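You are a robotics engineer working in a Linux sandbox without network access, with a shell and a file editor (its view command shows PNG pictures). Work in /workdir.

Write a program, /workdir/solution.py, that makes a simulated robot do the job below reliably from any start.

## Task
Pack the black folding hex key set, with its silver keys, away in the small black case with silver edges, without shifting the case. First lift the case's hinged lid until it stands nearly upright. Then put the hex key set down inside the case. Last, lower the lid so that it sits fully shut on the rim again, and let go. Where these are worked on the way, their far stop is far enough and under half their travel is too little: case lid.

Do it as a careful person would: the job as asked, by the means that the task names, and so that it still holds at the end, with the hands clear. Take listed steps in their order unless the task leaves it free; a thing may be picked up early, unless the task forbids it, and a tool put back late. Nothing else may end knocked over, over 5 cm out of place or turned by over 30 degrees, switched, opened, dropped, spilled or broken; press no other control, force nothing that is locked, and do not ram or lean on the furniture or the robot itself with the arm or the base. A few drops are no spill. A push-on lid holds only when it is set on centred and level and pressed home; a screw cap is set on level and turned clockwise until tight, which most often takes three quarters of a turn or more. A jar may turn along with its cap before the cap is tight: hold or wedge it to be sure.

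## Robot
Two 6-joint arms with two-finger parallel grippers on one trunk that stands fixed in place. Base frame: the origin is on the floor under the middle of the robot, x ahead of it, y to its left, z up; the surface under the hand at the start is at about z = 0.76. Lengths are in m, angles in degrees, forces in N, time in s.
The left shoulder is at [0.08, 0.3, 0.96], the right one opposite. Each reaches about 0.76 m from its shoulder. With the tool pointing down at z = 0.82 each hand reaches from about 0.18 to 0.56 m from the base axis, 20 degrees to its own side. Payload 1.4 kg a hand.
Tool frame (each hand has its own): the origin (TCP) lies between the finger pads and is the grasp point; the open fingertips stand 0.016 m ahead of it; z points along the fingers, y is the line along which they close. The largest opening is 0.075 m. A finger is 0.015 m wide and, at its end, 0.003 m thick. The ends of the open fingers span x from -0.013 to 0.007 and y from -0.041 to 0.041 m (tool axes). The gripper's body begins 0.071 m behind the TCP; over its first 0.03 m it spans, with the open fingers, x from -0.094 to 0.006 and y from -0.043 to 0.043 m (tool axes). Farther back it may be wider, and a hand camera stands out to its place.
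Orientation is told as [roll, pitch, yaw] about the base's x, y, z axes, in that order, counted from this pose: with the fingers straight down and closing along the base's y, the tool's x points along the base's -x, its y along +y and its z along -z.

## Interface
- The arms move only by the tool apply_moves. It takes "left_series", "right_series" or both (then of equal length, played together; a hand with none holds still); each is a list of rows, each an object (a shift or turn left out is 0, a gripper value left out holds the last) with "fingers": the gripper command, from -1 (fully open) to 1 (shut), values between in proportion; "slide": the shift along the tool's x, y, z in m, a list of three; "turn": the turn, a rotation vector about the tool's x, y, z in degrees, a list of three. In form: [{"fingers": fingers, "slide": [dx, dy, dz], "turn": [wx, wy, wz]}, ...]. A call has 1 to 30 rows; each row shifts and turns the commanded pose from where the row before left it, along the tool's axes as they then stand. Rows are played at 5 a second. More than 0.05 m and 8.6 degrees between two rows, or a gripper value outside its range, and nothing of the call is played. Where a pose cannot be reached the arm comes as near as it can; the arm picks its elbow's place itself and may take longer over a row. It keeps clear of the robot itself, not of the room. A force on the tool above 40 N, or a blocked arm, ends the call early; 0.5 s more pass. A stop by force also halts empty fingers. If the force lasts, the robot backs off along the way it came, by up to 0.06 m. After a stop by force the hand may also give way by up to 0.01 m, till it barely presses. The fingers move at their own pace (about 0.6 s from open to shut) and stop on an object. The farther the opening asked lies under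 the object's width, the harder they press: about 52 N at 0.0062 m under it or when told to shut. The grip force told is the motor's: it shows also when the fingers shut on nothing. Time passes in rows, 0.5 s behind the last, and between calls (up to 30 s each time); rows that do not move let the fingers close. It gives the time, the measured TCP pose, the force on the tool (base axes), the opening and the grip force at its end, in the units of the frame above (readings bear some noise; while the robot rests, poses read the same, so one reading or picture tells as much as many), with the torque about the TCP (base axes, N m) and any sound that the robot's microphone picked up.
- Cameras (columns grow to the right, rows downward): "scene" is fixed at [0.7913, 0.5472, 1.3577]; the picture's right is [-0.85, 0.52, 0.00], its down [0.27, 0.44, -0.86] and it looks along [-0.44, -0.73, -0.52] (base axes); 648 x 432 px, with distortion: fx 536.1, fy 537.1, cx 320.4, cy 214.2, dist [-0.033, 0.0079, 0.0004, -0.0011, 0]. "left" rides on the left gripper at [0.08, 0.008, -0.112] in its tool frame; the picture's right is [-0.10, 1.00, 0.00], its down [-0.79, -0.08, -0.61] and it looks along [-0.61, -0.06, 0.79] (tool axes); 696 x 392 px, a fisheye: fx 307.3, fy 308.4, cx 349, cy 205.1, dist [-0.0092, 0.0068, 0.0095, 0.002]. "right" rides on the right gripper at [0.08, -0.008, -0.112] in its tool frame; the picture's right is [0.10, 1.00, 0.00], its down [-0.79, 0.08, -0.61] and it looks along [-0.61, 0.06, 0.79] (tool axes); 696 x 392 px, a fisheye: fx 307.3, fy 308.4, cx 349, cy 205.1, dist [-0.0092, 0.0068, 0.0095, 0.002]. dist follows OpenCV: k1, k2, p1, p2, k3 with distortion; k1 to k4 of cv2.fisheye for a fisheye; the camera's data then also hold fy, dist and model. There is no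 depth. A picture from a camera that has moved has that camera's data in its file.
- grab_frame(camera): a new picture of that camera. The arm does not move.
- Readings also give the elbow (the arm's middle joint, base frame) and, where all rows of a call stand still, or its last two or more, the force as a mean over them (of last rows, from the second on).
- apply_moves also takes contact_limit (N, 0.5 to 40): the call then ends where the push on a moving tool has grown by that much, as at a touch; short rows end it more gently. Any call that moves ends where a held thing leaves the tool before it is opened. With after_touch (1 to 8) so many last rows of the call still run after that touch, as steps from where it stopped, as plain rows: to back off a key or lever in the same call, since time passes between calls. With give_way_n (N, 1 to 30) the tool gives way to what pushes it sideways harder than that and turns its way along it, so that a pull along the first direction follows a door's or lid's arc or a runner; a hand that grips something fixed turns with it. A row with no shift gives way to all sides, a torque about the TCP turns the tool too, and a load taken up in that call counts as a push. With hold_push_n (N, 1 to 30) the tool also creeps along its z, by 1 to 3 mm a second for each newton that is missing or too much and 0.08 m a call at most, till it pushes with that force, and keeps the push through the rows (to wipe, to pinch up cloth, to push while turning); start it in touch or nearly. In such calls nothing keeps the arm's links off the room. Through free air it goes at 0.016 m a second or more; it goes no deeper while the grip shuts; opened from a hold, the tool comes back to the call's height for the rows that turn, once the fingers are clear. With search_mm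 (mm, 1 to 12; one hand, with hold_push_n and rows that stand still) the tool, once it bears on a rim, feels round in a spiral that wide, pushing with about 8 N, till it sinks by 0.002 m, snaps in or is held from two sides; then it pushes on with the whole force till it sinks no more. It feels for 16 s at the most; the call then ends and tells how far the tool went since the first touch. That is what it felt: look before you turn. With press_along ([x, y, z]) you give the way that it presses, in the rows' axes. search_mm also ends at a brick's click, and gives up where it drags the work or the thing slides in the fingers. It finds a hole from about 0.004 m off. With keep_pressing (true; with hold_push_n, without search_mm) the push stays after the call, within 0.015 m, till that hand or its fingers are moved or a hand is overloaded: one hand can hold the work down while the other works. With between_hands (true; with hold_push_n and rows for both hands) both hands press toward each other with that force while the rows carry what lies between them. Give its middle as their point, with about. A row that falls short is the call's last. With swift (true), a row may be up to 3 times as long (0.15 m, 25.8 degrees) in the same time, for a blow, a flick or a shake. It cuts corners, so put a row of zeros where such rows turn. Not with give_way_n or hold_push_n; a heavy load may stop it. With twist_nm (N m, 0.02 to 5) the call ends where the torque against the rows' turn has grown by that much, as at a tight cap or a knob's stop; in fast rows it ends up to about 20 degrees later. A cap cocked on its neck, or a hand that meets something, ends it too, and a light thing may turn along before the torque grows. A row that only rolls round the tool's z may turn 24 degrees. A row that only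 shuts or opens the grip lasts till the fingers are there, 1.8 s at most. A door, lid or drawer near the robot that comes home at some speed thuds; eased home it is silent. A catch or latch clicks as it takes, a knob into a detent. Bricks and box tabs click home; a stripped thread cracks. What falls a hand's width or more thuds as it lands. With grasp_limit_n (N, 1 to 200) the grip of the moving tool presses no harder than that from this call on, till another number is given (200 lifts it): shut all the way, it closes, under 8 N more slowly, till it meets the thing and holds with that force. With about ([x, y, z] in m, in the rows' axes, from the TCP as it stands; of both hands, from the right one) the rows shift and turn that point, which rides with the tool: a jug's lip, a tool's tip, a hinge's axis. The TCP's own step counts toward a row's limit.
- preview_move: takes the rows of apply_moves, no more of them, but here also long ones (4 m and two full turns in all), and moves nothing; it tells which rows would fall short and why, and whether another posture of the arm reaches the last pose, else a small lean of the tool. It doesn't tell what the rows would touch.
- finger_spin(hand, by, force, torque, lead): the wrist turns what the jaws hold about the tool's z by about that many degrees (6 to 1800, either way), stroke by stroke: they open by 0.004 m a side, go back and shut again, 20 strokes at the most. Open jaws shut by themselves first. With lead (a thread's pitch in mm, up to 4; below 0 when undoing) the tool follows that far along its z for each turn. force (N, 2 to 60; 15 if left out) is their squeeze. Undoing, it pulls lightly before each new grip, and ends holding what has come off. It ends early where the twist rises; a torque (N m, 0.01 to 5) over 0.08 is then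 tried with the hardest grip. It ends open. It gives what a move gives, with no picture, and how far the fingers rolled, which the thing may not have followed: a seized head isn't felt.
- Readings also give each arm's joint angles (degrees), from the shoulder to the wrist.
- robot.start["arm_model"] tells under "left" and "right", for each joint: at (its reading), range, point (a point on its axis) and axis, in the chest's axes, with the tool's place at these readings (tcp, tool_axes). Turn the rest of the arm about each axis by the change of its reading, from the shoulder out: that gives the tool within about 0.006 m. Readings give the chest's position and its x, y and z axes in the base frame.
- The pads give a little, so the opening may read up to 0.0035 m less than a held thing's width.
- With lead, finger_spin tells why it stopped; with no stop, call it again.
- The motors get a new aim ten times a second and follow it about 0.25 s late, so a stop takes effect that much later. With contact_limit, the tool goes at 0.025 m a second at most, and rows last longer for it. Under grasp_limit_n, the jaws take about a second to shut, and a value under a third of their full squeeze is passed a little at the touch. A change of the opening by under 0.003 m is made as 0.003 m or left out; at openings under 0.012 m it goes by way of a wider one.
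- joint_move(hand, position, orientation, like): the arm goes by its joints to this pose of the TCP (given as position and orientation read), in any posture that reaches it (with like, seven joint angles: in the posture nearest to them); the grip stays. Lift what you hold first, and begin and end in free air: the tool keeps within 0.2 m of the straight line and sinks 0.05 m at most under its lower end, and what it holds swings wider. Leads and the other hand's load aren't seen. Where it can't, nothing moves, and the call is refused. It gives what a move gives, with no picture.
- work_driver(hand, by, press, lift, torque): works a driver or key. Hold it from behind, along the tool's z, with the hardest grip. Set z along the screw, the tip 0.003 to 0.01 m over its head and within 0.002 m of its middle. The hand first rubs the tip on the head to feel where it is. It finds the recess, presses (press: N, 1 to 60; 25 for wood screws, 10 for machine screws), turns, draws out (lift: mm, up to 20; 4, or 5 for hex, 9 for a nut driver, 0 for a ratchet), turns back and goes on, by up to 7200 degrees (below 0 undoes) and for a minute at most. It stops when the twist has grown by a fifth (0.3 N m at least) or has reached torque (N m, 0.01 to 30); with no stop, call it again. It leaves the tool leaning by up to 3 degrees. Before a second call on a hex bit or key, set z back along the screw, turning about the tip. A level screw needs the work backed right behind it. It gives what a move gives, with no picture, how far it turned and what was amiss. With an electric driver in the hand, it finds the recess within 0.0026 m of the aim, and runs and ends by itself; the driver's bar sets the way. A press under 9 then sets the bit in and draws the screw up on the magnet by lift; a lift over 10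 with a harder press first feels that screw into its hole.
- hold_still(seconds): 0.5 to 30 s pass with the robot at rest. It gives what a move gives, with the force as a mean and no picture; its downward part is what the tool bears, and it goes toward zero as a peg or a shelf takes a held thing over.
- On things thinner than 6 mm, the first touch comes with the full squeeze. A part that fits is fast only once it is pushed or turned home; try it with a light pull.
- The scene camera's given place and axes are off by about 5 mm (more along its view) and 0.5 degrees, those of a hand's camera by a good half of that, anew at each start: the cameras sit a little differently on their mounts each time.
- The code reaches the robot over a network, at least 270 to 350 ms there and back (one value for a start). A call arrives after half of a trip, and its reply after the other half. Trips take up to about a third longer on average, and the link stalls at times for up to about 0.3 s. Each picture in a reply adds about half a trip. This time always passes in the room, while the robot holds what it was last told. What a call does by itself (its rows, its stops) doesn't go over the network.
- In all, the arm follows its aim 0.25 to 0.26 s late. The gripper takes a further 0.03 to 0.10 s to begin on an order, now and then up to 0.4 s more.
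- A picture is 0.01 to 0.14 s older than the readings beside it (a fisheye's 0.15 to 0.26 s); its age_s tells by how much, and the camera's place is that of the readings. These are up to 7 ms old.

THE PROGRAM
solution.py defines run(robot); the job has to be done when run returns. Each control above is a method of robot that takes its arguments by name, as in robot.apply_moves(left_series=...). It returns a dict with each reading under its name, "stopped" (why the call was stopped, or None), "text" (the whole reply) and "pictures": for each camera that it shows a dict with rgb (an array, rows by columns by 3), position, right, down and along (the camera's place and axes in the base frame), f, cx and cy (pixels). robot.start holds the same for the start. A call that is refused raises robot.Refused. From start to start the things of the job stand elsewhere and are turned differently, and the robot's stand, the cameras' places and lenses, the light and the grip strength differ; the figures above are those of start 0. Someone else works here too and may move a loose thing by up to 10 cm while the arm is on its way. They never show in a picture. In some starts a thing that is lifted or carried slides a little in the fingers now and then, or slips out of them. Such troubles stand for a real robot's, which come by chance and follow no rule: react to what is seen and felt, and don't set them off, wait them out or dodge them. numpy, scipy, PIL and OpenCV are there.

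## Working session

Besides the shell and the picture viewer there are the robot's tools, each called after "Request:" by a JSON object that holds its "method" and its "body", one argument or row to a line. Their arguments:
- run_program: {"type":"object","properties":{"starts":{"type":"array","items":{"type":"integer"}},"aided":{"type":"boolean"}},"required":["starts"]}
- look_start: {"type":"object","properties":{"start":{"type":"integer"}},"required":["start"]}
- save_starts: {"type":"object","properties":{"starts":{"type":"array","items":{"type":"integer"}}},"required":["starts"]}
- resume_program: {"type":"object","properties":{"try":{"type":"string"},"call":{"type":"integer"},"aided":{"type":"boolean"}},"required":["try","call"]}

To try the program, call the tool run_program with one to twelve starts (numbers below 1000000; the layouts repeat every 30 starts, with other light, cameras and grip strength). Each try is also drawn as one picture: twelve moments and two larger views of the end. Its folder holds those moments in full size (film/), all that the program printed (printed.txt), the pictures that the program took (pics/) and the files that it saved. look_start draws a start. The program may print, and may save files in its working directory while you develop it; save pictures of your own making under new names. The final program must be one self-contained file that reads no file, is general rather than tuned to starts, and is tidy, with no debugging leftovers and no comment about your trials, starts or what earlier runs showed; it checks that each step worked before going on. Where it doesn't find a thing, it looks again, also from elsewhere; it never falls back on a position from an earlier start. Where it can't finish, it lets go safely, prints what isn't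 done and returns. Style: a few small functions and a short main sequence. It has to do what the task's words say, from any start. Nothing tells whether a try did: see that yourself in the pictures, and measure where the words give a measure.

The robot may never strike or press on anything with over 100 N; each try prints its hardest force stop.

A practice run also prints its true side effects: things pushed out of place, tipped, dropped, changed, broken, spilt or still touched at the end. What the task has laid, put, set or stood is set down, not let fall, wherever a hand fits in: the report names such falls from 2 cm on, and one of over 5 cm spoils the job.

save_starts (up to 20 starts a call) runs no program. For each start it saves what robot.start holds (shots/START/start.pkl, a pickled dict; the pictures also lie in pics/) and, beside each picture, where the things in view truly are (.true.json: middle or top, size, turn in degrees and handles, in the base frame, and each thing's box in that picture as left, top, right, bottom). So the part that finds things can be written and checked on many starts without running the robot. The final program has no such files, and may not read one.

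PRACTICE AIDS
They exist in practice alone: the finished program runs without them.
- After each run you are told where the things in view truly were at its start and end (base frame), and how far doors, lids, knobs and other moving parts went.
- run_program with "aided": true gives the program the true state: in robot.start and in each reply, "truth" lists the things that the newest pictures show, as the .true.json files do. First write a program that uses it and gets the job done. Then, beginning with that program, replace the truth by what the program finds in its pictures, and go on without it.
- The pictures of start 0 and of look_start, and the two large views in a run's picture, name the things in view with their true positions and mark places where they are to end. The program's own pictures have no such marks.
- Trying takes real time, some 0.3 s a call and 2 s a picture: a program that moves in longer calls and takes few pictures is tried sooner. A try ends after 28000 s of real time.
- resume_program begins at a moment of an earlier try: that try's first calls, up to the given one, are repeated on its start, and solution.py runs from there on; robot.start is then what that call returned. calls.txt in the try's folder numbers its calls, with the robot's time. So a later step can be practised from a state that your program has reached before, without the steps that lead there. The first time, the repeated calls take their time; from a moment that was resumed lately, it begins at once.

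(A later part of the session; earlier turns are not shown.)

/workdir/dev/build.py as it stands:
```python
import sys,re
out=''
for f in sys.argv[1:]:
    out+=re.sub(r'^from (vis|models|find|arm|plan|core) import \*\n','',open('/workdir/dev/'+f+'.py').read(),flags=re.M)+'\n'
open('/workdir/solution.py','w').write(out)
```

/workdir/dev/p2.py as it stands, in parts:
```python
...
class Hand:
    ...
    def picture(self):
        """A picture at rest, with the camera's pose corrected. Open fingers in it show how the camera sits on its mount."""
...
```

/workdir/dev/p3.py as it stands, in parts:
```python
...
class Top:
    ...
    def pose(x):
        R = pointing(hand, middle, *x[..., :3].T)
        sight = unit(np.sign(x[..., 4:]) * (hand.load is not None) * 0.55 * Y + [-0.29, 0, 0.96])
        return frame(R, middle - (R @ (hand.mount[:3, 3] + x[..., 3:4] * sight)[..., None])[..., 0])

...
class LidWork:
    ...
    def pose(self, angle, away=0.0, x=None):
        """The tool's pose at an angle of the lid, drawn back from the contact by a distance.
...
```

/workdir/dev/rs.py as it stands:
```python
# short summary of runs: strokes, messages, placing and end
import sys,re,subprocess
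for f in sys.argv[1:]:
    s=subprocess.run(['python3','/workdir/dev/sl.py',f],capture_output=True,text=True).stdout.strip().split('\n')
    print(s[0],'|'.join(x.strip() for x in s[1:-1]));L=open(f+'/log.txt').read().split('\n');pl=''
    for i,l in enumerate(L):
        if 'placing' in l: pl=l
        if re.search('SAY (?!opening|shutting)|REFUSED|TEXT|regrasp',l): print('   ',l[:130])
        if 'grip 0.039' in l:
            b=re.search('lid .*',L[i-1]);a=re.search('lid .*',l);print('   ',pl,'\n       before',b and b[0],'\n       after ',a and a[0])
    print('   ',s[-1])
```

Request:
{"method": "run_program", "body": {
  "starts": [317,319,349,347,320,339],
  "aided": true
}}

```text
start 317: the program ran to its end; ended at 449 s after 217 calls; force stops 0; side effects: none; picture: runs/042_start317/film.png
truly, at the start (base frame, m): case lid middle [0.706, 0.033, 0.861], turned to -0.0 degrees (shut 0.0, open 88.0); folding hex key set middle [0.602, 0.121, 0.77], turned -87.0 degrees; instrument case middle [0.706, 0.033, 0.805], turned -102.0 degrees; mode switch middle [0.491, -0.386, 0.823], slid to 0.0 (shut 0.0, open 0.016); cycle key middle [0.518, -0.356, 0.82], slid to -0.0 (shut 0.0, open 0.003); close key middle [0.541, -0.333, 0.82], slid to -0.0 (shut 0.0, open 0.003); printed wedge middle [0.347, -0.204, 0.764], turned -135.0 degrees; open key middle [0.564, -0.31, 0.82], slid to -0.0 (shut 0.0, open 0.003); driver power switch middle [0.52, -0.416, 0.823], slid to 0.0 (shut 0.0, open 0.016); claw driver middle [0.537, -0.368, 0.788], turned -135.0 degrees; steel base plate middle [0.39, -0.491, 0.766], turned -135.0 degrees; thickest hex key middle [0.595, 0.117, 0.779], turned to 3.8 degrees (shut 0.0, open 180.0); thick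 hex key middle [0.601, 0.113, 0.781], turned to 9.0 degrees (shut 0.0, open 180.0); thin hex key middle [0.607, 0.11, 0.782], turned to 13.0 degrees (shut 0.0, open 180.0); thinnest hex key middle [0.611, 0.107, 0.782], turned to 17.0 degrees (shut 0.0, open 180.0); wooden test cylinder middle [0.689, -0.414, 0.815], turned -135.0 degrees
truly, at the end (base frame, m): case lid middle [0.707, 0.034, 0.861], turned to -0.0 degrees (shut 0.0, open 88.0); instrument case middle [0.707, 0.033, 0.805], turned -102.0 degrees; printed wedge middle [0.347, -0.204, 0.764], turned -135.0 degrees; mode switch middle [0.491, -0.386, 0.823], slid to 0.0 (shut 0.0, open 0.016); cycle key middle [0.518, -0.356, 0.82], slid to -0.0 (shut 0.0, open 0.003); close key middle [0.541, -0.333, 0.82], slid to -0.0 (shut 0.0, open 0.003); driver power switch middle [0.52, -0.416, 0.823], slid to 0.0 (shut 0.0, open 0.016); open key middle [0.564, -0.31, 0.82], slid to -0.0 (shut 0.0, open 0.003); steel base plate middle [0.39, -0.491, 0.766], turned -135.0 degrees; claw driver middle [0.537, -0.368, 0.788], turned -135.0 degrees
truly, parts that move: case lid turns from 0 (shut) to 88 (open) degrees: -0 at the start, -0 to 88 on the way, -0 at the end; mode switch slides from 0 (shut) to 16 (open) mm: 0 at the start, 0 to 0 on the way, 0 at the end; cycle key slides from 0 (shut) to 3 (open) mm: -0 at the start, -0 to -0 on the way, -0 at the end; close key slides from 0 (shut) to 3 (open) mm: -0 at the start, -0 to -0 on the way, -0 at the end; open key slides from 0 (shut) to 3 (open) mm: -0 at the start, -0 to -0 on the way, -0 at the end; driver power switch slides from 0 (shut) to 16 (open) mm: 0 at the start, 0 to 0 on the way, 0 at the end; thickest hex key turns from 0 (shut) to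 180 (open) degrees: 3.8 at the start, -0 to 3.8 on the way, -0 at the end; thick hex key turns from 0 (shut) to 180 (open) degrees: 9 at the start, 4.8 to 9 on the way, 4.8 at the end

start 319: the program ran to its end; ended at 612 s after 283 calls; force stops 0; side effects: none; picture: runs/042_start319/film.png
truly, at the start (base frame, m): case lid middle [0.601, -0.072, 0.861], turned to -0.0 degrees (shut 0.0, open 88.0); folding hex key set middle [0.398, -0.009, 0.77], turned 1.0 degrees; instrument case middle [0.601, -0.072, 0.805], turned 28.0 degrees; mode switch middle [0.455, -0.351, 0.823], slid to 0.0 (shut 0.0, open 0.016); cycle key middle [0.482, -0.321, 0.82], slid to -0.0 (shut 0.0, open 0.003); close key middle [0.506, -0.298, 0.82], slid to -0.0 (shut 0.0, open 0.003); driver power switch middle [0.485, -0.38, 0.823], slid to 0.0 (shut 0.0, open 0.016); claw driver middle [0.502, -0.332, 0.788], turned -135.0 degrees; open key middle [0.529, -0.274, 0.82], slid to -0.0 (shut 0.0, open 0.003); printed wedge middle [0.312, -0.169, 0.764], turned -135.0 degrees; steel base plate middle [0.354, -0.456, 0.766], turned -135.0 degrees; wooden test cylinder middle [0.654, -0.378, 0.815], turned -135.0 degrees; thickest hex key middle [0.402, -0.016, 0.779], turned to 3.8 degrees (shut 0.0, open 180.0); thick hex key middle [0.406, -0.01, 0.781], turned to 9.0 degrees (shut 0.0, open 180.0); thin hex key middle [0.409, -0.004, 0.782], turned to 13.0 degrees (shut 0.0, open 180.0); thinnest hex key middle [0.413, 0.0, 0.782], turned to 17.0 degrees (shut 0.0, open 180.0)
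truly, at the end (base frame, m): case lid middle [0.6, -0.075, 0.861], turned to -0.0 degrees (shut 0.0, open 88.0); instrument case middle [0.6, -0.075, 0.805], turned 26.0 degrees; mode switch middle [0.455, -0.351, 0.823], slid to 0.0 (shut 0.0, open 0.016); cycle key middle [0.482, -0.321, 0.82], slid to -0.0 (shut 0.0, open 0.003); driver power switch middle [0.485, -0.38, 0.823], slid to 0.0 (shut 0.0, open 0.016); close key middle [0.506, -0.298, 0.82], slid to -0.0 (shut 0.0, open 0.003); printed wedge middle [0.312, -0.169, 0.764], turned -135.0 degrees; open key middle [0.529, -0.274, 0.82], slid to -0.0 (shut 0.0, open 0.003); steel base plate middle [0.354, -0.456, 0.766], turned -135.0 degrees; claw driver middle [0.502, -0.332, 0.788], turned -135.0 degrees; plain carton middle [0.413, -0.694, 1.02], turned -107.0 degrees
truly, parts that move: case lid turns from 0 (shut) to 88 (open) degrees: -0 at the start, -0 to 88 on the way, -0 at the end; mode switch slides from 0 (shut) to 16 (open) mm: 0 at the start, 0 to 0 on the way, 0 at the end; cycle key slides from 0 (shut) to 3 (open) mm: -0 at the start, -0 to -0 on the way, -0 at the end; close key slides from 0 (shut) to 3 (open) mm: -0 at the start, -0 to -0 on the way, -0 at the end; driver power switch slides from 0 (shut) to 16 (open) mm: 0 at the start, 0 to 0 on the way, 0 at the end; open key slides from 0 (shut) to 3 (open) mm: -0 at the start, -0 to -0 on the way, -0 at the end; thickest hex key turns from 0 (shut) to 180 (open) degrees: 3.8 at the start, -0 to 3.8 on the way, -0 at the end; thick hex key turns from 0 (shut) to 180 (open) degrees: 9 at the start, 6.1 to 9 on the way, 6.1 at the end

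start 349: the program ran to its end; ended at 368 s after 177 calls; force stops 0; side effects: none; picture: runs/042_start349/film.png
truly, at the start (base frame, m): case lid middle [0.601, -0.072, 0.861], turned to -0.0 degrees (shut 0.0, open 88.0); folding hex key set middle [0.398, -0.009, 0.77], turned 1.0 degrees; instrument case middle [0.601, -0.072, 0.805], turned 28.0 degrees; mode switch middle [0.455, -0.351, 0.823], slid to 0.0 (shut 0.0, open 0.016); cycle key middle [0.482, -0.321, 0.82], slid to -0.0 (shut 0.0, open 0.003); close key middle [0.506, -0.298, 0.82], slid to -0.0 (shut 0.0, open 0.003); driver power switch middle [0.485, -0.38, 0.823], slid to 0.0 (shut 0.0, open 0.016); claw driver middle [0.502, -0.332, 0.788], turned -135.0 degrees; open key middle [0.529, -0.274, 0.82], slid to -0.0 (shut 0.0, open 0.003); printed wedge middle [0.312, -0.169, 0.764], turned -135.0 degrees; steel base plate middle [0.354, -0.456, 0.766], turned -135.0 degrees; wooden test cylinder middle [0.654, -0.378, 0.815], turned -135.0 degrees; thickest hex key middle [0.402, -0.016, 0.779], turned to 3.8 degrees (shut 0.0, open 180.0); thick hex key middle [0.406, -0.01, 0.781], turned to 9.0 degrees (shut 0.0, open 180.0); thin hex key middle [0.409, -0.004, 0.782], turned to 13.0 degrees (shut 0.0, open 180.0); thinnest hex key middle [0.413, 0.0, 0.782], turned to 17.0 degrees (shut 0.0, open 180.0)
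truly, at the end (base frame, m): case lid middle [0.592, -0.067, 0.861], turned to -0.0 degrees (shut 0.0, open 88.0); instrument case middle [0.592, -0.067, 0.805], turned 27.0 degrees; mode switch middle [0.455, -0.351, 0.823], slid to 0.0 (shut 0.0, open 0.016); cycle key middle [0.482, -0.321, 0.82], slid to -0.0 (shut 0.0, open 0.003); driver power switch middle [0.485, -0.38, 0.823], slid to 0.0 (shut 0.0, open 0.016); close key middle [0.506, -0.298, 0.82], slid to -0.0 (shut 0.0, open 0.003); printed wedge middle [0.312, -0.169, 0.764], turned -135.0 degrees; open key middle [0.529, -0.274, 0.82], slid to -0.0 (shut 0.0, open 0.003); steel base plate middle [0.354, -0.456, 0.766], turned -135.0 degrees; claw driver middle [0.502, -0.332, 0.788], turned -135.0 degrees; plain carton middle [0.413, -0.694, 1.02], turned -107.0 degrees
truly, parts that move: case lid turns from 0 (shut) to 88 (open) degrees: -0 at the start, -0 to 88 on the way, -0 at the end; mode switch slides from 0 (shut) to 16 (open) mm: 0 at the start, 0 to 0 on the way, 0 at the end; cycle key slides from 0 (shut) to 3 (open) mm: -0 at the start, -0 to -0 on the way, -0 at the end; close key slides from 0 (shut) to 3 (open) mm: -0 at the start, -0 to -0 on the way, -0 at the end; driver power switch slides from 0 (shut) to 16 (open) mm: 0 at the start, 0 to 0 on the way, 0 at the end; open key slides from 0 (shut) to 3 (open) mm: -0 at the start, -0 to -0 on the way, -0 at the end; thickest hex key turns from 0 (shut) to 180 (open) degrees: 3.8 at the start, -0 to 3.8 on the way, -0 at the end; thick hex key turns from 0 (shut) to 180 (open) degrees: 9 at the start, 6.2 to 9 on the way, 6.2 at the end

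start 347: the program ran to its end; ended at 390 s after 191 calls; force stops 0; side effects: none; picture: runs/042_start347/film.png
truly, at the start (base frame, m): case lid middle [0.706, 0.033, 0.861], turned to -0.0 degrees (shut 0.0, open 88.0); folding hex key set middle [0.602, 0.121, 0.77], turned -87.0 degrees; instrument case middle [0.706, 0.033, 0.805], turned -102.0 degrees; mode switch middle [0.491, -0.386, 0.823], slid to 0.0 (shut 0.0, open 0.016); cycle key middle [0.518, -0.356, 0.82], slid to -0.0 (shut 0.0, open 0.003); close key middle [0.541, -0.333, 0.82], slid to -0.0 (shut 0.0, open 0.003); printed wedge middle [0.347, -0.204, 0.764], turned -135.0 degrees; open key middle [0.564, -0.31, 0.82], slid to -0.0 (shut 0.0, open 0.003); driver power switch middle [0.52, -0.416, 0.823], slid to 0.0 (shut 0.0, open 0.016); claw driver middle [0.537, -0.368, 0.788], turned -135.0 degrees; steel base plate middle [0.39, -0.491, 0.766], turned -135.0 degrees; thickest hex key middle [0.595, 0.117, 0.779], turned to 3.8 degrees (shut 0.0, open 180.0); thick hex key middle [0.601, 0.113, 0.781], turned to 9.0 degrees (shut 0.0, open 180.0); thin hex key middle [0.607, 0.11, 0.782], turned to 13.0 degrees (shut 0.0, open 180.0); thinnest hex key middle [0.611, 0.107, 0.782], turned to 17.0 degrees (shut 0.0, open 180.0); wooden test cylinder middle [0.689, -0.414, 0.815], turned -135.0 degrees
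truly, at the end (base frame, m): case lid middle [0.707, 0.033, 0.861], turned to -0.0 degrees (shut 0.0, open 88.0); instrument case middle [0.708, 0.033, 0.805], turned -103.0 degrees; printed wedge middle [0.347, -0.204, 0.764], turned -135.0 degrees; mode switch middle [0.491, -0.386, 0.823], slid to 0.0 (shut 0.0, open 0.016); cycle key middle [0.518, -0.356, 0.82], slid to -0.0 (shut 0.0, open 0.003); close key middle [0.541, -0.333, 0.82], slid to -0.0 (shut 0.0, open 0.003); driver power switch middle [0.52, -0.416, 0.823], slid to 0.0 (shut 0.0, open 0.016); open key middle [0.564, -0.31, 0.82], slid to -0.0 (shut 0.0, open 0.003); steel base plate middle [0.39, -0.491, 0.766], turned -135.0 degrees; claw driver middle [0.537, -0.368, 0.788], turned -135.0 degrees
truly, parts that move: case lid turns from 0 (shut) to 88 (open) degrees: -0 at the start, -0 to 88 on the way, -0 at the end; mode switch slides from 0 (shut) to 16 (open) mm: 0 at the start, 0 to 0 on the way, 0 at the end; cycle key slides from 0 (shut) to 3 (open) mm: -0 at the start, -0 to -0 on the way, -0 at the end; close key slides from 0 (shut) to 3 (open) mm: -0 at the start, -0 to -0 on the way, -0 at the end; open key slides from 0 (shut) to 3 (open) mm: -0 at the start, -0 to -0 on the way, -0 at the end; driver power switch slides from 0 (shut) to 16 (open) mm: 0 at the start, 0 to 0 on the way, 0 at the end; thickest hex key turns from 0 (shut) to 180 (open) degrees: 3.8 at the start, -0 to 3.8 on the way, -0 at the end; thick hex key turns from 0 (shut) to 180 (open) degrees: 9 at the start, 5.8 to 9 on the way, 5.8 at the end

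start 320: the program ran to its end; ended at 353 s after 169 calls; force stops 0; side effects: none; picture: runs/042_start320/film.png
truly, at the start (base frame, m): case lid middle [0.682, 0.116, 0.861], turned to -0.0 degrees (shut 0.0, open 88.0); folding hex key set middle [0.501, 0.076, 0.77], turned 6.0 degrees; instrument case middle [0.682, 0.117, 0.805], turned 62.0 degrees; mode switch middle [0.42, -0.315, 0.823], slid to 0.0 (shut 0.0, open 0.016); cycle key middle [0.447, -0.286, 0.82], slid to -0.0 (shut 0.0, open 0.003); driver power switch middle [0.45, -0.345, 0.823], slid to 0.0 (shut 0.0, open 0.016); close key middle [0.47, -0.262, 0.82], slid to -0.0 (shut 0.0, open 0.003); claw driver middle [0.467, -0.297, 0.788], turned -135.0 degrees; open key middle [0.494, -0.239, 0.82], slid to -0.0 (shut 0.0, open 0.003); steel base plate middle [0.319, -0.421, 0.766], turned -135.0 degrees; wooden test cylinder middle [0.619, -0.343, 0.815], turned -135.0 degrees; printed wedge middle [0.276, -0.134, 0.764], turned -135.0 degrees; thinnest hex key middle [0.515, 0.086, 0.782], turned to 17.0 degrees (shut 0.0, open 180.0); thin hex key middle [0.512, 0.081, 0.782], turned to 13.0 degrees (shut 0.0, open 180.0); thick hex key middle [0.509, 0.076, 0.781], turned to 9.0 degrees (shut 0.0, open 180.0); thickest hex key middle [0.506, 0.069, 0.779], turned to 3.8 degrees (shut 0.0, open 180.0)
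truly, at the end (base frame, m): case lid middle [0.677, 0.118, 0.861], turned to -0.0 degrees (shut 0.0, open 88.0); instrument case middle [0.677, 0.118, 0.805], turned 60.0 degrees; mode switch middle [0.42, -0.315, 0.823], slid to 0.0 (shut 0.0, open 0.016); cycle key middle [0.447, -0.286, 0.82], slid to -0.0 (shut 0.0, open 0.003); driver power switch middle [0.45, -0.345, 0.823], slid to 0.0 (shut 0.0, open 0.016); close key middle [0.47, -0.262, 0.82], slid to -0.0 (shut 0.0, open 0.003); open key middle [0.494, -0.239, 0.82], slid to -0.0 (shut 0.0, open 0.003); steel base plate middle [0.319, -0.421, 0.766], turned -135.0 degrees; claw driver middle [0.467, -0.297, 0.788], turned -135.0 degrees; printed wedge middle [0.276, -0.134, 0.764], turned -135.0 degrees; plain carton middle [0.378, -0.658, 1.02], turned -107.0 degrees; supply carton middle [0.388, -0.654, 0.894], turned -107.0 degrees; flat mailer middle [0.403, -0.576, 0.781], turned -107.0 degrees; wooden test cylinder middle [0.619, -0.343, 0.815], turned -135.0 degrees; driver mains cord middle [0.667, -0.416, 0.917]
truly, parts that move: case lid turns from 0 (shut) to 88 (open) degrees: -0 at the start, -0 to 88 on the way, -0 at the end; mode switch slides from 0 (shut) to 16 (open) mm: 0 at the start, 0 to 0 on the way, 0 at the end; cycle key slides from 0 (shut) to 3 (open) mm: -0 at the start, -0 to -0 on the way, -0 at the end; driver power switch slides from 0 (shut) to 16 (open) mm: 0 at the start, 0 to 0 on the way, 0 at the end; close key slides from 0 (shut) to 3 (open) mm: -0 at the start, -0 to -0 on the way, -0 at the end; open key slides from 0 (shut) to 3 (open) mm: -0 at the start, -0 to -0 on the way, -0 at the end; thinnest hex key turns from 0 (shut) to 180 (open) degrees: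 17 at the start, 16.5 to 17 on the way, 16.5 at the end; thin hex key turns from 0 (shut) to 180 (open) degrees: 13 at the start, 12.1 to 13 on the way, 12.1 at the end

start 339: the program ran to its end; ended at 430 s after 199 calls; force stops 0; side effects: none; picture: runs/042_start339/film.png
truly, at the start (base frame, m): case lid middle [0.611, -0.161, 0.861], turned to -0.0 degrees (shut 0.0, open 88.0); folding hex key set middle [0.663, 0.037, 0.77], turned -45.0 degrees; instrument case middle [0.611, -0.161, 0.805], turned 67.0 degrees; mode switch middle [0.491, -0.386, 0.823], slid to 0.0 (shut 0.0, open 0.016); cycle key middle [0.518, -0.356, 0.82], slid to -0.0 (shut 0.0, open 0.003); close key middle [0.541, -0.333, 0.82], slid to -0.0 (shut 0.0, open 0.003); printed wedge middle [0.347, -0.204, 0.764], turned -135.0 degrees; driver power switch middle [0.52, -0.416, 0.823], slid to 0.0 (shut 0.0, open 0.016); open key middle [0.564, -0.31, 0.82], slid to -0.0 (shut 0.0, open 0.003); claw driver middle [0.537, -0.368, 0.788], turned -135.0 degrees; steel base plate middle [0.39, -0.491, 0.766], turned -135.0 degrees; wooden test cylinder middle [0.689, -0.414, 0.815], turned -135.0 degrees; flat mailer middle [0.474, -0.647, 0.781], turned -107.0 degrees; socket middle [0.708, 0.1, 0.774], turned -135.0 degrees; driver mains cord middle [0.737, -0.487, 0.917]; thickest hex key middle [0.661, 0.029, 0.779], turned to 3.8 degrees (shut 0.0, open 180.0)
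truly, at the end (base frame, m): case lid middle [0.607, -0.162, 0.861], turned to -0.0 degrees (shut 0.0, open 88.0); folding hex key set middle [0.602, -0.163, 0.78], turned -109.0 degrees; instrument case middle [0.607, -0.161, 0.805], turned 66.0 degrees; mode switch middle [0.491, -0.386, 0.823], slid to 0.0 (shut 0.0, open 0.016); printed wedge middle [0.347, -0.204, 0.764], turned -135.0 degrees; cycle key middle [0.518, -0.356, 0.82], slid to -0.0 (shut 0.0, open 0.003); close key middle [0.541, -0.333, 0.82], slid to -0.0 (shut 0.0, open 0.003); driver power switch middle [0.52, -0.416, 0.823], slid to 0.0 (shut 0.0, open 0.016); open key middle [0.564, -0.31, 0.82], slid to -0.0 (shut 0.0, open 0.003); steel base plate middle [0.39, -0.491, 0.766], turned -135.0 degrees; claw driver middle [0.537, -0.368, 0.788], turned -135.0 degrees; thinnest hex key middle [0.587, -0.173, 0.789], turned to 13.1 degrees (shut 0.0, open 180.0); thin hex key middle [0.588, -0.17, 0.785], turned to 11.6 degrees (shut 0.0, open 180.0); thick hex key middle [0.59, -0.167, 0.78], turned to 7.6 degrees (shut 0.0, open 180.0)
truly, parts that move: case lid turns from 0 (shut) to 88 (open) degrees: -0 at the start, -0 to 88 on the way, -0 at the end; mode switch slides from 0 (shut) to 16 (open) mm: 0 at the start, 0 to 0 on the way, 0 at the end; cycle key slides from 0 (shut) to 3 (open) mm: -0 at the start, -0 to -0 on the way, -0 at the end; close key slides from 0 (shut) to 3 (open) mm: -0 at the start, -0 to -0 on the way, -0 at the end; driver power switch slides from 0 (shut) to 16 (open) mm: 0 at the start, 0 to 0 on the way, 0 at the end; open key slides from 0 (shut) to 3 (open) mm: -0 at the start, -0 to -0 on the way, -0 at the end; thickest hex key turns from 0 (shut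) to 180 (open) degrees: 3.8 at the start, 0.2 to 3.8 on the way, 0.2 at the end; thick hex key turns from 0 (shut) to 180 (open) degrees: 9 at the start, 7.6 to 9 on the way, 7.6 at the end
```

```bash
cd /workdir; python3 dev/rs.py runs/042*
```

```text
== runs/042_start317 9 pinch l p51 s-0.1 g47 -0->45 d[-1. -0.] y0 z0|40 lift l p12 s0.1 g86 45->88 d[0. 0.] y0 z0|154 pinch l p74 s-0.1 g36 87->20 d[0. 0.] y0 z0|188 push l p47 s-0.1 g-3 20->-0 d[0. 0.] y0 z0
    [68] regrasp 18.3 left [-13.4 -36.3 0.6 2.4 0.5 -89.7 -223.1 -62.8]
    [88] SAY putting the hex key set in: stopped in row 6 (left hand): the held thing left the tool; the commanded pose is now the mea
    [92] regrasp 23.6 right [30.4 44.8 -0.7 9.5 -7.9 -83.7 -180.2 142.8]
    [142] placing [4.0 -9.0 41.5 -6.4 0.9] low 66 mid [-6.4 0.9 90.3] 
       before lid 88 case [-1.0 -0.2 0.0] y0 hex [-7.3 5.6 91.0] y4 t42 
       after  lid 87 case [-0.2 1.0 0.0] y0 hex [8.3 8.9 15.0] y6 t0
    [217] end lid -0 case [-0.2 1.0 0.0] y0 hex [8.3 8.9 15.0] y6 t0
== runs/042_start319 9 draw l p-58 s0.3 g86 -0->-0 d[0. 0.] y0 z0 [the case was not clearly seen from close]|19 draw l p-54 s0.3 g86 -0->60 d[-0.  1.] y0 z0 [the held thing left the tool]|53 lift r p4 s0.1 g86 60->88 d[0. 0.] y0 z0|244 push l p47 s-0.0 g-3 88->-0 d[0. 0.] y0 z0
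    [98] SAY putting the hex key set in: stopped in row 11 (right hand): the held thing left the tool; the commanded pose is now the m
    [122] SAY putting the hex key set in: stopped in row 6 (right hand): the held thing left the tool; the commanded pose is now the m
    [145] SAY putting the hex key set in: the hex key set stands the other way round
    [163] SAY putting the hex key set in: stopped in row 5 (right hand): the held thing left the tool; the commanded pose is now the m
    [186] SAY putting the hex key set in: the hex key set stands the other way round
    [234] placing [-0.8 -42.7 8.2 -12.4 1.3] low 19 mid [-12.4 1.3 59.0] 
       before lid 88 case [-0.4 1.4 0.0] y0 hex [-13.4 2.6 55.0] y-1 t44 
       after  lid 88 case [0.5 0.9 0.0] y0 hex [-2.5 8.1 16.0] y-2 t1
    [283] end lid -0 case [-2.3 -2.2 0.0] y-2 hex [-2.3 8.9 15.0] y-2 t0
== runs/042_start320 9 draw l p-58 s0.3 g86 -0->80 d[-1.  4.] y-1 z1 [the held thing left the tool]|42 lift r p6 s-0.0 g86 80->88 d[-0.  1.] y0 z0|128 push l p38 s-0.0 g-3 88->-0 d[0. 0.] y0 z0
    [68] regrasp 29.7 left [-1.4 -30.2 0.2 0.2 0.3 -125.2 -185.9 -98.1]
    [117] placing [-0.6 -22.2 -2.9 -12.8 -7.2] low 78 mid [-12.8 -7.2 104.5] 
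       before lid 88 case [-2.3 4.4 0.0] y-1 hex [-17.6 -7.5 105.0] y-1 t22 
       after  lid 88 case [-1.9 5.8 0.0] y-2 hex [-11.4 3.8 15.0] y1 t0
    [169] end lid -0 case [-1.5 4.9 0.0] y-2 hex [-11.9 4.7 15.0] y1 t0
== runs/042_start339 9 draw r p-44 s0.4 g86 -0->73 d[-2.  2.] y-1 z0 [the held thing left the tool]|40 lift r p10 s0.1 g86 73->88 d[0. 0.] y0 z0|158 push r p37 s-0.0 g-3 88->-0 d[0. 0.] y0 z0
    [66] regrasp 18.0 left [-32.5 -40.1 0.7 2.4 3.1 -208.0 -171.7 -89.0]
    [96] regrasp 16.8 right [0.8 8.7 0.1 -0.9 -0.6 0.6 0.2 83.7]
    [146] placing [179.7 49.2 -2.8 -17.5 -9.4] low 32 mid [-17.5 -9.4 74.0] 
       before lid 88 case [-2.1 2.4 0.0] y-1 hex [-17.7 -4.6 70.0] y-180 t45 
       after  lid 88 case [-1.6 3.7 0.0] y-1 hex [-3.9 3.8 20.0] y-175 t90
    [199] end lid -0 case [-1.6 3.7 0.0] y-1 hex [-3.9 3.8 20.0] y-175 t90
== runs/042_start347 9 pinch l p50 s-0.2 g47 -0->42 d[-0.  1.] y-1 z0|39 lift l p13 s0.2 g86 42->88 d[-0.  1.] y0 z0|128 pinch l p73 s-0.1 g38 88->27 d[0. 0.] y0 z0|159 push r p36 s0.1 g-3 27->-0 d[0. 0.] y0 z0
    [68] regrasp 18.8 left [2.3 -36.9 0.6 2.9 -0.8 -86.3 -195.2 -48.9]
    [117] placing [8.8 -13.1 37.5 -6.0 -0.9] low 65 mid [-6.0 -0.9 92.0] 
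       before lid 88 case [-0.4 2.0 0.0] y-1 hex [-5.8 -1.3 93.0] y9 t40 
       after  lid 88 case [-0.4 2.0 0.0] y-1 hex [4.2 4.0 15.0] y17 t0
    [191] end lid -0 case [-0.4 2.0 0.0] y-1 hex [4.4 3.1 15.0] y17 t0
== runs/042_start349 9 draw l p-58 s0.3 g86 -0->-0 d[0. 0.] y0 z0 [the case was not clearly seen from close]|19 draw l p-54 s0.3 g86 -0->79 d[-6.  9.] y-1 z0|60 lift r p28 s-0.0 g86 79->88 d[0. 0.] y0 z0|138 push l p41 s-0.0 g-3 88->-0 d[-1.  0.] y0 z0
    [129] placing [2.7 -29.8 10.8 -6.9 2.8] low 25 mid [-6.9 2.8 58.2] 
       before lid 88 case [-5.6 8.6 0.0] y-1 hex [-7.1 3.6 59.0] y2 t33 
       after  lid 88 case [-4.7 8.2 0.0] y-1 hex [6.7 2.2 15.0] y3 t0
    [177] end lid -0 case [-5.6 8.6 0.0] y-1 hex [6.7 2.2 15.0] y3 t0
```

```bash
cd /workdir; cat > dev/d2.py <<'EOF'
_lower_keys=lower_keys
def lower_keys(bench,hand):
    _lower_keys(bench,hand)
    pic=hand.picture();c=bench.case
    pickle.dump(dict(data=pic.data,pose=pic.pose,case=(c.place,c.yaw,c.angle),tool=hand.pose(),gap=hand.gap,truth=dict(LAST.get('truth',{}))),open('inside.pkl','wb'))
EOF
python3 dev/build.py p1 p2 p3 p4 d1 d2
```

```text
(no output)
```

Request:
{"method": "run_program", "body": {
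  "starts": [360,361,362,363,364,365,366,367,368,370,371,372],
  "aided": true
}}

```text
start 360: the program ran to its end; ended at 341 s after 169 calls; force stops 0; side effects: none; picture: runs/043_start360/film.png
truly, at the start (base frame, m): case lid middle [0.579, -0.156, 0.861], turned to -0.0 degrees (shut 0.0, open 88.0); folding hex key set middle [0.494, -0.081, 0.77], turned 175.0 degrees; instrument case middle [0.579, -0.156, 0.805], turned -135.0 degrees; mode switch middle [0.526, -0.351, 0.823], slid to 0.0 (shut 0.0, open 0.016); cycle key middle [0.553, -0.321, 0.82], slid to -0.0 (shut 0.0, open 0.003); printed wedge middle [0.383, -0.169, 0.764], turned -135.0 degrees; driver power switch middle [0.556, -0.38, 0.823], slid to 0.0 (shut 0.0, open 0.016); close key middle [0.576, -0.298, 0.82], slid to -0.0 (shut 0.0, open 0.003); steel base plate middle [0.425, -0.456, 0.766], turned -135.0 degrees; claw driver middle [0.573, -0.332, 0.788], turned -135.0 degrees; open key middle [0.6, -0.274, 0.82], slid to -0.0 (shut 0.0, open 0.003); thinnest hex key middle [0.479, -0.089, 0.782], turned to 17.0 degrees (shut 0.0, open 180.0); thin hex key middle [0.483, -0.085, 0.782], turned to 13.0 degrees (shut 0.0, open 180.0); thick hex key middle [0.487, -0.08, 0.781], turned to 9.0 degrees (shut 0.0, open 180.0); thickest hex key middle [0.491, -0.074, 0.779], turned to 3.8 degrees (shut 0.0, open 180.0); flat mailer middle [0.509, -0.612, 0.781], turned -107.0 degrees
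truly, at the end (base frame, m): case lid middle [0.577, -0.164, 0.861], turned to -0.0 degrees (shut 0.0, open 88.0); folding hex key set middle [0.573, -0.175, 0.775], turned -138.0 degrees; instrument case middle [0.577, -0.164, 0.805], turned -133.0 degrees; mode switch middle [0.526, -0.351, 0.823], slid to 0.0 (shut 0.0, open 0.016); printed wedge middle [0.383, -0.169, 0.764], turned -135.0 degrees; cycle key middle [0.553, -0.321, 0.82], slid to -0.0 (shut 0.0, open 0.003); steel base plate middle [0.425, -0.456, 0.766], turned -135.0 degrees; driver power switch middle [0.556, -0.38, 0.823], slid to 0.0 (shut 0.0, open 0.016); close key middle [0.576, -0.298, 0.82], slid to -0.0 (shut 0.0, open 0.003); open key middle [0.6, -0.274, 0.82], slid to -0.0 (shut 0.0, open 0.003); claw driver middle [0.573, -0.332, 0.788], turned -135.0 degrees; thinnest hex key middle [0.568, -0.192, 0.787], turned to 16.7 degrees (shut 0.0, open 180.0); thin hex key middle [0.568, -0.186, 0.787], turned to 12.5 degrees (shut 0.0, open 180.0); thick hex key middle [0.567, -0.18, 0.785], turned to 7.4 degrees (shut 0.0, open 180.0); thickest hex key middle [0.565, -0.172, 0.782], turned to -0.0 degrees (shut 0.0, open 180.0); plain carton middle [0.484, -0.694, 1.02], turned -107.0 degrees
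truly, parts that move: case lid turns from 0 (shut) to 88 (open) degrees: -0 at the start, -0 to 88 on the way, -0 at the end; mode switch slides from 0 (shut) to 16 (open) mm: 0 at the start, 0 to 0 on the way, 0 at the end; cycle key slides from 0 (shut) to 3 (open) mm: -0 at the start, -0 to -0 on the way, -0 at the end; driver power switch slides from 0 (shut) to 16 (open) mm: 0 at the start, 0 to 0 on the way, 0 at the end; close key slides from 0 (shut) to 3 (open) mm: -0 at the start, -0 to -0 on the way, -0 at the end; open key slides from 0 (shut) to 3 (open) mm: -0 at the start, -0 to -0 on the way, -0 at the end; thinnest hex key turns from 0 (shut) to 180 (open) degrees: 17 at the start, 16.7 to 17 on the way, 16.7 at the end; thin hex key turns from 0 (shut) to 180 (open) degrees: 13 at the start, 12.5 to 13 on the way, 12.5 at the end

start 361: the program ran to its end; ended at 320 s after 168 calls; force stops 0; side effects: none; picture: runs/043_start361/film.png
truly, at the start (base frame, m): case lid middle [0.375, -0.174, 0.861], turned to -0.0 degrees (shut 0.0, open 88.0); folding hex key set middle [0.46, -0.081, 0.77], turned -125.0 degrees; instrument case middle [0.375, -0.174, 0.805], turned 135.0 degrees; mode switch middle [0.42, -0.315, 0.823], slid to 0.0 (shut 0.0, open 0.016); cycle key middle [0.447, -0.286, 0.82], slid to -0.0 (shut 0.0, open 0.003); driver power switch middle [0.45, -0.345, 0.823], slid to 0.0 (shut 0.0, open 0.016); close key middle [0.47, -0.262, 0.82], slid to -0.0 (shut 0.0, open 0.003); claw driver middle [0.467, -0.297, 0.788], turned -135.0 degrees; open key middle [0.494, -0.239, 0.82], slid to -0.0 (shut 0.0, open 0.003); steel base plate middle [0.319, -0.421, 0.766], turned -135.0 degrees; thinnest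 hex key middle [0.459, -0.098, 0.782], turned to 17.0 degrees (shut 0.0, open 180.0); wooden test cylinder middle [0.619, -0.343, 0.815], turned -135.0 degrees; thin hex key middle [0.457, -0.093, 0.782], turned to 13.0 degrees (shut 0.0, open 180.0); printed wedge middle [0.276, -0.134, 0.764], turned -135.0 degrees; thick hex key middle [0.455, -0.087, 0.781], turned to 9.0 degrees (shut 0.0, open 180.0); thickest hex key middle [0.452, -0.08, 0.779], turned to 3.8 degrees (shut 0.0, open 180.0)
truly, at the end (base frame, m): case lid middle [0.375, -0.174, 0.861], turned to -0.0 degrees (shut 0.0, open 88.0); folding hex key set middle [0.367, -0.171, 0.775], turned 140.0 degrees; instrument case middle [0.375, -0.174, 0.805], turned 136.0 degrees; mode switch middle [0.42, -0.315, 0.823], slid to 0.0 (shut 0.0, open 0.016); cycle key middle [0.447, -0.286, 0.82], slid to -0.0 (shut 0.0, open 0.003); driver power switch middle [0.45, -0.345, 0.823], slid to 0.0 (shut 0.0, open 0.016); close key middle [0.47, -0.262, 0.82], slid to -0.0 (shut 0.0, open 0.003); thinnest hex key middle [0.35, -0.169, 0.787], turned to 16.7 degrees (shut 0.0, open 180.0); thin hex key middle [0.356, -0.167, 0.787], turned to 12.5 degrees (shut 0.0, open 180.0); thick hex key middle [0.362, -0.166, 0.785], turned to 7.2 degrees (shut 0.0, open 180.0); open key middle [0.494, -0.239, 0.82], slid to -0.0 (shut 0.0, open 0.003); steel base plate middle [0.319, -0.421, 0.766], turned -135.0 degrees; thickest hex key middle [0.369, -0.163, 0.782], turned to -0.0 degrees (shut 0.0, open 180.0); claw driver middle [0.467, -0.297, 0.788], turned -135.0 degrees; printed wedge middle [0.276, -0.134, 0.764], turned -135.0 degrees; plain carton middle [0.378, -0.658, 1.02], turned -107.0 degrees
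truly, parts that move: case lid turns from 0 (shut) to 88 (open) degrees: -0 at the start, -0 to 88 on the way, -0 at the end; mode switch slides from 0 (shut) to 16 (open) mm: 0 at the start, 0 to 0 on the way, 0 at the end; cycle key slides from 0 (shut) to 3 (open) mm: -0 at the start, -0 to -0 on the way, -0 at the end; driver power switch slides from 0 (shut) to 16 (open) mm: 0 at the start, 0 to 0 on the way, 0 at the end; close key slides from 0 (shut) to 3 (open) mm: -0 at the start, -0 to -0 on the way, -0 at the end; open key slides from 0 (shut) to 3 (open) mm: -0 at the start, -0 to -0 on the way, -0 at the end; thinnest hex key turns from 0 (shut) to 180 (open) degrees: 17 at the start, 16.7 to 17 on the way, 16.7 at the end; thin hex key turns from 0 (shut) to 180 (open) degrees: 13 at the start, 12.5 to 13 on the way, 12.5 at the end

start 362: the program ran to its end; ended at 401 s after 198 calls; force stops 0; side effects: none; picture: runs/043_start362/film.png
truly, at the start (base frame, m): case lid middle [0.641, -0.07, 0.861], turned to -0.0 degrees (shut 0.0, open 88.0); folding hex key set middle [0.443, -0.042, 0.77], turned -1.0 degrees; instrument case middle [0.641, -0.069, 0.805], turned 47.0 degrees; mode switch middle [0.491, -0.315, 0.823], slid to 0.0 (shut 0.0, open 0.016); cycle key middle [0.518, -0.286, 0.82], slid to -0.0 (shut 0.0, open 0.003); driver power switch middle [0.52, -0.345, 0.823], slid to 0.0 (shut 0.0, open 0.016); close key middle [0.541, -0.262, 0.82], slid to -0.0 (shut 0.0, open 0.003); steel base plate middle [0.39, -0.421, 0.766], turned -135.0 degrees; claw driver middle [0.537, -0.297, 0.788], turned -135.0 degrees; open key middle [0.564, -0.239, 0.82], slid to -0.0 (shut 0.0, open 0.003); printed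 wedge middle [0.347, -0.134, 0.764], turned -135.0 degrees; thickest hex key middle [0.446, -0.05, 0.779], turned to 3.8 degrees (shut 0.0, open 180.0); thick hex key middle [0.45, -0.043, 0.781], turned to 9.0 degrees (shut 0.0, open 180.0); thin hex key middle [0.454, -0.038, 0.782], turned to 13.0 degrees (shut 0.0, open 180.0); thinnest hex key middle [0.458, -0.034, 0.782], turned to 17.0 degrees (shut 0.0, open 180.0); wooden test cylinder middle [0.689, -0.343, 0.815], turned -135.0 degrees
truly, at the end (base frame, m): case lid middle [0.639, -0.068, 0.861], turned to -0.0 degrees (shut 0.0, open 88.0); instrument case middle [0.639, -0.067, 0.805], turned 46.0 degrees; mode switch middle [0.491, -0.315, 0.823], slid to 0.0 (shut 0.0, open 0.016); cycle key middle [0.518, -0.286, 0.82], slid to -0.0 (shut 0.0, open 0.003); driver power switch middle [0.52, -0.345, 0.823], slid to 0.0 (shut 0.0, open 0.016); steel base plate middle [0.39, -0.421, 0.766], turned -135.0 degrees; close key middle [0.541, -0.262, 0.82], slid to -0.0 (shut 0.0, open 0.003); printed wedge middle [0.347, -0.134, 0.764], turned -135.0 degrees; claw driver middle [0.537, -0.297, 0.788], turned -135.0 degrees; open key middle [0.564, -0.239, 0.82], slid to -0.0 (shut 0.0, open 0.003); plain carton middle [0.449, -0.658, 1.02], turned -107.0 degrees; supply carton middle [0.458, -0.654, 0.894], turned -107.0 degrees; flat mailer middle [0.474, -0.576, 0.781], turned -107.0 degrees
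truly, parts that move: case lid turns from 0 (shut) to 88 (open) degrees: -0 at the start, -0 to 88 on the way, -0 at the end; mode switch slides from 0 (shut) to 16 (open) mm: 0 at the start, 0 to 0 on the way, 0 at the end; cycle key slides from 0 (shut) to 3 (open) mm: -0 at the start, -0 to -0 on the way, -0 at the end; driver power switch slides from 0 (shut) to 16 (open) mm: 0 at the start, 0 to 0 on the way, 0 at the end; close key slides from 0 (shut) to 3 (open) mm: -0 at the start, -0 to -0 on the way, -0 at the end; open key slides from 0 (shut) to 3 (open) mm: -0 at the start, -0 to -0 on the way, -0 at the end; thickest hex key turns from 0 (shut) to 180 (open) degrees: 3.8 at the start, -0 to 3.8 on the way, 0 at the end; thick hex key turns from 0 (shut) to 180 (open) degrees: 9 at the start, 5.7 to 9 on the way, 5.7 at the end

start 363: the program ran to its end; ended at 372 s after 193 calls; force stops 0; side effects: none; picture: runs/043_start363/film.png
truly, at the start (base frame, m): case lid middle [0.565, -0.101, 0.861], turned to -0.0 degrees (shut 0.0, open 88.0); folding hex key set middle [0.348, -0.106, 0.77], turned 48.0 degrees; instrument case middle [0.565, -0.101, 0.805], turned -90.0 degrees; cycle key middle [0.447, -0.356, 0.82], slid to -0.0 (shut 0.0, open 0.003); close key middle [0.47, -0.333, 0.82], slid to -0.0 (shut 0.0, open 0.003); mode switch middle [0.42, -0.386, 0.823], slid to 0.0 (shut 0.0, open 0.016); open key middle [0.494, -0.31, 0.82], slid to -0.0 (shut 0.0, open 0.003); claw driver middle [0.467, -0.368, 0.788], turned -135.0 degrees; driver power switch middle [0.45, -0.416, 0.823], slid to 0.0 (shut 0.0, open 0.016); printed wedge middle [0.276, -0.204, 0.764], turned -135.0 degrees; thickest hex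 key middle [0.356, -0.108, 0.779], turned to 3.8 degrees (shut 0.0, open 180.0); thick hex key middle [0.354, -0.101, 0.781], turned to 9.0 degrees (shut 0.0, open 180.0); steel base plate middle [0.319, -0.491, 0.766], turned -135.0 degrees; thin hex key middle [0.352, -0.095, 0.782], turned to 13.0 degrees (shut 0.0, open 180.0); thinnest hex key middle [0.351, -0.089, 0.782], turned to 17.0 degrees (shut 0.0, open 180.0); wooden test cylinder middle [0.619, -0.414, 0.815], turned -135.0 degrees
truly, at the end (base frame, m): case lid middle [0.562, -0.102, 0.861], turned to -0.0 degrees (shut 0.0, open 88.0); folding hex key set middle [0.567, -0.101, 0.775], turned 83.0 degrees; instrument case middle [0.562, -0.103, 0.805], turned -89.0 degrees; mode switch middle [0.42, -0.386, 0.823], slid to 0.0 (shut 0.0, open 0.016); cycle key middle [0.447, -0.356, 0.82], slid to -0.0 (shut 0.0, open 0.003); close key middle [0.47, -0.333, 0.82], slid to -0.0 (shut 0.0, open 0.003); driver power switch middle [0.45, -0.416, 0.823], slid to 0.0 (shut 0.0, open 0.016); open key middle [0.494, -0.31, 0.82], slid to -0.0 (shut 0.0, open 0.003); printed wedge middle [0.276, -0.204, 0.764], turned -135.0 degrees; claw driver middle [0.467, -0.368, 0.788], turned -135.0 degrees; steel base plate middle [0.319, -0.491, 0.766], turned -135.0 degrees; wooden test cylinder middle [0.619, -0.414, 0.815], turned -135.0 degrees; plain carton middle [0.378, -0.729, 1.02], turned -107.0 degrees
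truly, parts that move: case lid turns from 0 (shut) to 88 (open) degrees: -0 at the start, -0 to 88 on the way, -0 at the end; cycle key slides from 0 (shut) to 3 (open) mm: -0 at the start, -0 to -0 on the way, -0 at the end; close key slides from 0 (shut) to 3 (open) mm: -0 at the start, -0 to -0 on the way, -0 at the end; mode switch slides from 0 (shut) to 16 (open) mm: 0 at the start, 0 to 0 on the way, 0 at the end; open key slides from 0 (shut) to 3 (open) mm: -0 at the start, -0 to -0 on the way, -0 at the end; driver power switch slides from 0 (shut) to 16 (open) mm: 0 at the start, 0 to 0 on the way, 0 at the end; thickest hex key turns from 0 (shut) to 180 (open) degrees: 3.8 at the start, -0 to 3.8 on the way, -0 at the end; thick hex key turns from 0 (shut) to 180 (open) degrees: 9 at the start, 6.8 to 9 on the way, 6.8 at the end

start 364: the program ran to its end; ended at 404 s after 198 calls; force stops 0; side effects: none; picture: runs/043_start364/film.png
truly, at the start (base frame, m): case lid middle [0.608, -0.055, 0.861], turned to -0.0 degrees (shut 0.0, open 88.0); folding hex key set middle [0.611, 0.184, 0.77], turned 64.0 degrees; instrument case middle [0.608, -0.055, 0.805], turned -127.0 degrees; mode switch middle [0.455, -0.351, 0.823], slid to 0.0 (shut 0.0, open 0.016); cycle key middle [0.482, -0.321, 0.82], slid to -0.0 (shut 0.0, open 0.003); close key middle [0.506, -0.298, 0.82], slid to -0.0 (shut 0.0, open 0.003); claw driver middle [0.502, -0.332, 0.788], turned -135.0 degrees; open key middle [0.529, -0.274, 0.82], slid to -0.0 (shut 0.0, open 0.003); printed wedge middle [0.312, -0.169, 0.764], turned -135.0 degrees; steel base plate middle [0.354, -0.456, 0.766], turned -135.0 degrees; thinnest hex key middle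 [0.609, 0.201, 0.782], turned to 17.0 degrees (shut 0.0, open 180.0); thin hex key middle [0.612, 0.196, 0.782], turned to 13.0 degrees (shut 0.0, open 180.0); thick hex key middle [0.615, 0.19, 0.781], turned to 9.0 degrees (shut 0.0, open 180.0); wooden test cylinder middle [0.654, -0.378, 0.815], turned -135.0 degrees; thickest hex key middle [0.619, 0.184, 0.779], turned to 3.8 degrees (shut 0.0, open 180.0); flat mailer middle [0.439, -0.612, 0.781], turned -107.0 degrees
truly, at the end (base frame, m): case lid middle [0.608, -0.056, 0.861], turned to -0.0 degrees (shut 0.0, open 88.0); folding hex key set middle [0.617, -0.054, 0.775], turned 61.0 degrees; instrument case middle [0.608, -0.057, 0.805], turned -127.0 degrees; mode switch middle [0.455, -0.351, 0.823], slid to 0.0 (shut 0.0, open 0.016); cycle key middle [0.482, -0.321, 0.82], slid to -0.0 (shut 0.0, open 0.003); driver power switch middle [0.485, -0.38, 0.823], slid to 0.0 (shut 0.0, open 0.016); close key middle [0.506, -0.298, 0.82], slid to -0.0 (shut 0.0, open 0.003); printed wedge middle [0.312, -0.169, 0.764], turned -135.0 degrees; open key middle [0.529, -0.274, 0.82], slid to -0.0 (shut 0.0, open 0.003); claw driver middle [0.502, -0.332, 0.788], turned -135.0 degrees; steel base plate middle [0.354, -0.456, 0.766], turned -135.0 degrees; plain carton middle [0.413, -0.694, 1.02], turned -107.0 degrees; wooden test cylinder middle [0.654, -0.378, 0.815], turned -135.0 degrees; supply carton middle [0.423, -0.689, 0.894], turned -107.0 degrees; flat mailer middle [0.439, -0.612, 0.781], turned -107.0 degrees
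truly, parts that move: case lid turns from 0 (shut) to 88 (open) degrees: -0 at the start, -0 to 88 on the way, -0 at the end; mode switch slides from 0 (shut) to 16 (open) mm: 0 at the start, 0 to 0 on the way, 0 at the end; cycle key slides from 0 (shut) to 3 (open) mm: -0 at the start, -0 to -0 on the way, -0 at the end; close key slides from 0 (shut) to 3 (open) mm: -0 at the start, -0 to -0 on the way, -0 at the end; open key slides from 0 (shut) to 3 (open) mm: -0 at the start, -0 to -0 on the way, -0 at the end; thinnest hex key turns from 0 (shut) to 180 (open) degrees: 17 at the start, 16.6 to 17 on the way, 16.6 at the end; thin hex key turns from 0 (shut) to 180 (open) degrees: 13 at the start, 12.5 to 13 on the way, 12.5 at the end; thick hex key turns from 0 (shut) to 180 (open) degrees: 9 at the start, 6.8 to 9 on the way, 6.8 at the end

start 365: the program ran to its end; ended at 349 s after 175 calls; force stops 0; side effects: none; picture: runs/043_start365/film.png
truly, at the start (base frame, m): case lid middle [0.366, -0.174, 0.861], turned to -0.0 degrees (shut 0.0, open 88.0); folding hex key set middle [0.274, -0.051, 0.77], turned -145.0 degrees; instrument case middle [0.366, -0.173, 0.805], turned 32.0 degrees; mode switch middle [0.42, -0.315, 0.823], slid to 0.0 (shut 0.0, open 0.016); cycle key middle [0.447, -0.286, 0.82], slid to -0.0 (shut 0.0, open 0.003); driver power switch middle [0.45, -0.345, 0.823], slid to 0.0 (shut 0.0, open 0.016); close key middle [0.47, -0.262, 0.82], slid to -0.0 (shut 0.0, open 0.003); claw driver middle [0.467, -0.297, 0.788], turned -135.0 degrees; open key middle [0.494, -0.239, 0.82], slid to -0.0 (shut 0.0, open 0.003); steel base plate middle [0.319, -0.421, 0.766], turned -135.0 degrees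; wooden test cylinder middle [0.619, -0.343, 0.815], turned -135.0 degrees; printed wedge middle [0.276, -0.134, 0.764], turned -135.0 degrees; socket middle [0.558, 0.091, 0.774], turned -135.0 degrees; thinnest hex key middle [0.267, -0.067, 0.782], turned to 17.0 degrees (shut 0.0, open 180.0); thin hex key middle [0.268, -0.061, 0.782], turned to 13.0 degrees (shut 0.0, open 180.0); flat mailer middle [0.403, -0.576, 0.781], turned -107.0 degrees
truly, at the end (base frame, m): case lid middle [0.431, -0.167, 0.861], turned to -0.0 degrees (shut 0.0, open 88.0); instrument case middle [0.431, -0.166, 0.805], turned 33.0 degrees; mode switch middle [0.42, -0.315, 0.823], slid to 0.0 (shut 0.0, open 0.016); cycle key middle [0.447, -0.286, 0.82], slid to -0.0 (shut 0.0, open 0.003); driver power switch middle [0.45, -0.345, 0.823], slid to 0.0 (shut 0.0, open 0.016); close key middle [0.47, -0.262, 0.82], slid to -0.0 (shut 0.0, open 0.003); open key middle [0.494, -0.239, 0.82], slid to -0.0 (shut 0.0, open 0.003); steel base plate middle [0.319, -0.421, 0.766], turned -135.0 degrees; claw driver middle [0.467, -0.297, 0.788], turned -135.0 degrees; printed wedge middle [0.276, -0.134, 0.764], turned -135.0 degrees; plain carton middle [0.378, -0.658, 1.02], turned -107.0 degrees; supply carton middle [0.388, -0.654, 0.894], turned -107.0 degrees; flat mailer middle [0.403, -0.576, 0.781], turned -107.0 degrees; wooden test cylinder middle [0.619, -0.343, 0.815], turned -135.0 degrees; driver mains cord middle [0.667, -0.416, 0.917]
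truly, parts that move: case lid turns from 0 (shut) to 88 (open) degrees: -0 at the start, -0 to 88 on the way, -0 at the end; mode switch slides from 0 (shut) to 16 (open) mm: 0 at the start, 0 to 0 on the way, 0 at the end; cycle key slides from 0 (shut) to 3 (open) mm: -0 at the start, -0 to -0 on the way, -0 at the end; driver power switch slides from 0 (shut) to 16 (open) mm: 0 at the start, 0 to 0 on the way, 0 at the end; close key slides from 0 (shut) to 3 (open) mm: -0 at the start, -0 to -0 on the way, -0 at the end; open key slides from 0 (shut) to 3 (open) mm: -0 at the start, -0 to -0 on the way, -0 at the end; thinnest hex key turns from 0 (shut) to 180 (open) degrees: 17 at the start, 16.8 to 17 on the way, 16.8 at the end; thin hex key turns from 0 (shut) to 180 (open) degrees: 13 at the start, 12.5 to 13 on the way, 12.5 at the end

start 366: the program ran to its end; ended at 332 s after 162 calls; force stops 0; side effects: none; picture: runs/043_start366/film.png
truly, at the start (base frame, m): case lid middle [0.503, -0.211, 0.861], turned to -0.0 degrees (shut 0.0, open 88.0); folding hex key set middle [0.537, -0.052, 0.77], turned -21.0 degrees; instrument case middle [0.503, -0.211, 0.805], turned -139.0 degrees; cycle key middle [0.482, -0.392, 0.82], slid to -0.0 (shut 0.0, open 0.003); close key middle [0.506, -0.368, 0.82], slid to -0.0 (shut 0.0, open 0.003); mode switch middle [0.455, -0.421, 0.823], slid to 0.0 (shut 0.0, open 0.016); open key middle [0.529, -0.345, 0.82], slid to -0.0 (shut 0.0, open 0.003); printed wedge middle [0.312, -0.24, 0.764], turned -135.0 degrees; claw driver middle [0.502, -0.403, 0.788], turned -135.0 degrees; driver power switch middle [0.485, -0.451, 0.823], slid to 0.0 (shut 0.0, open 0.016); steel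 base plate middle [0.354, -0.527, 0.766], turned -135.0 degrees; thickest hex key middle [0.538, -0.06, 0.779], turned to 3.8 degrees (shut 0.0, open 180.0); thick hex key middle [0.544, -0.055, 0.781], turned to 9.0 degrees (shut 0.0, open 180.0); wooden test cylinder middle [0.654, -0.449, 0.815], turned -135.0 degrees; thin hex key middle [0.549, -0.051, 0.782], turned to 13.0 degrees (shut 0.0, open 180.0); thinnest hex key middle [0.554, -0.048, 0.782], turned to 17.0 degrees (shut 0.0, open 180.0)
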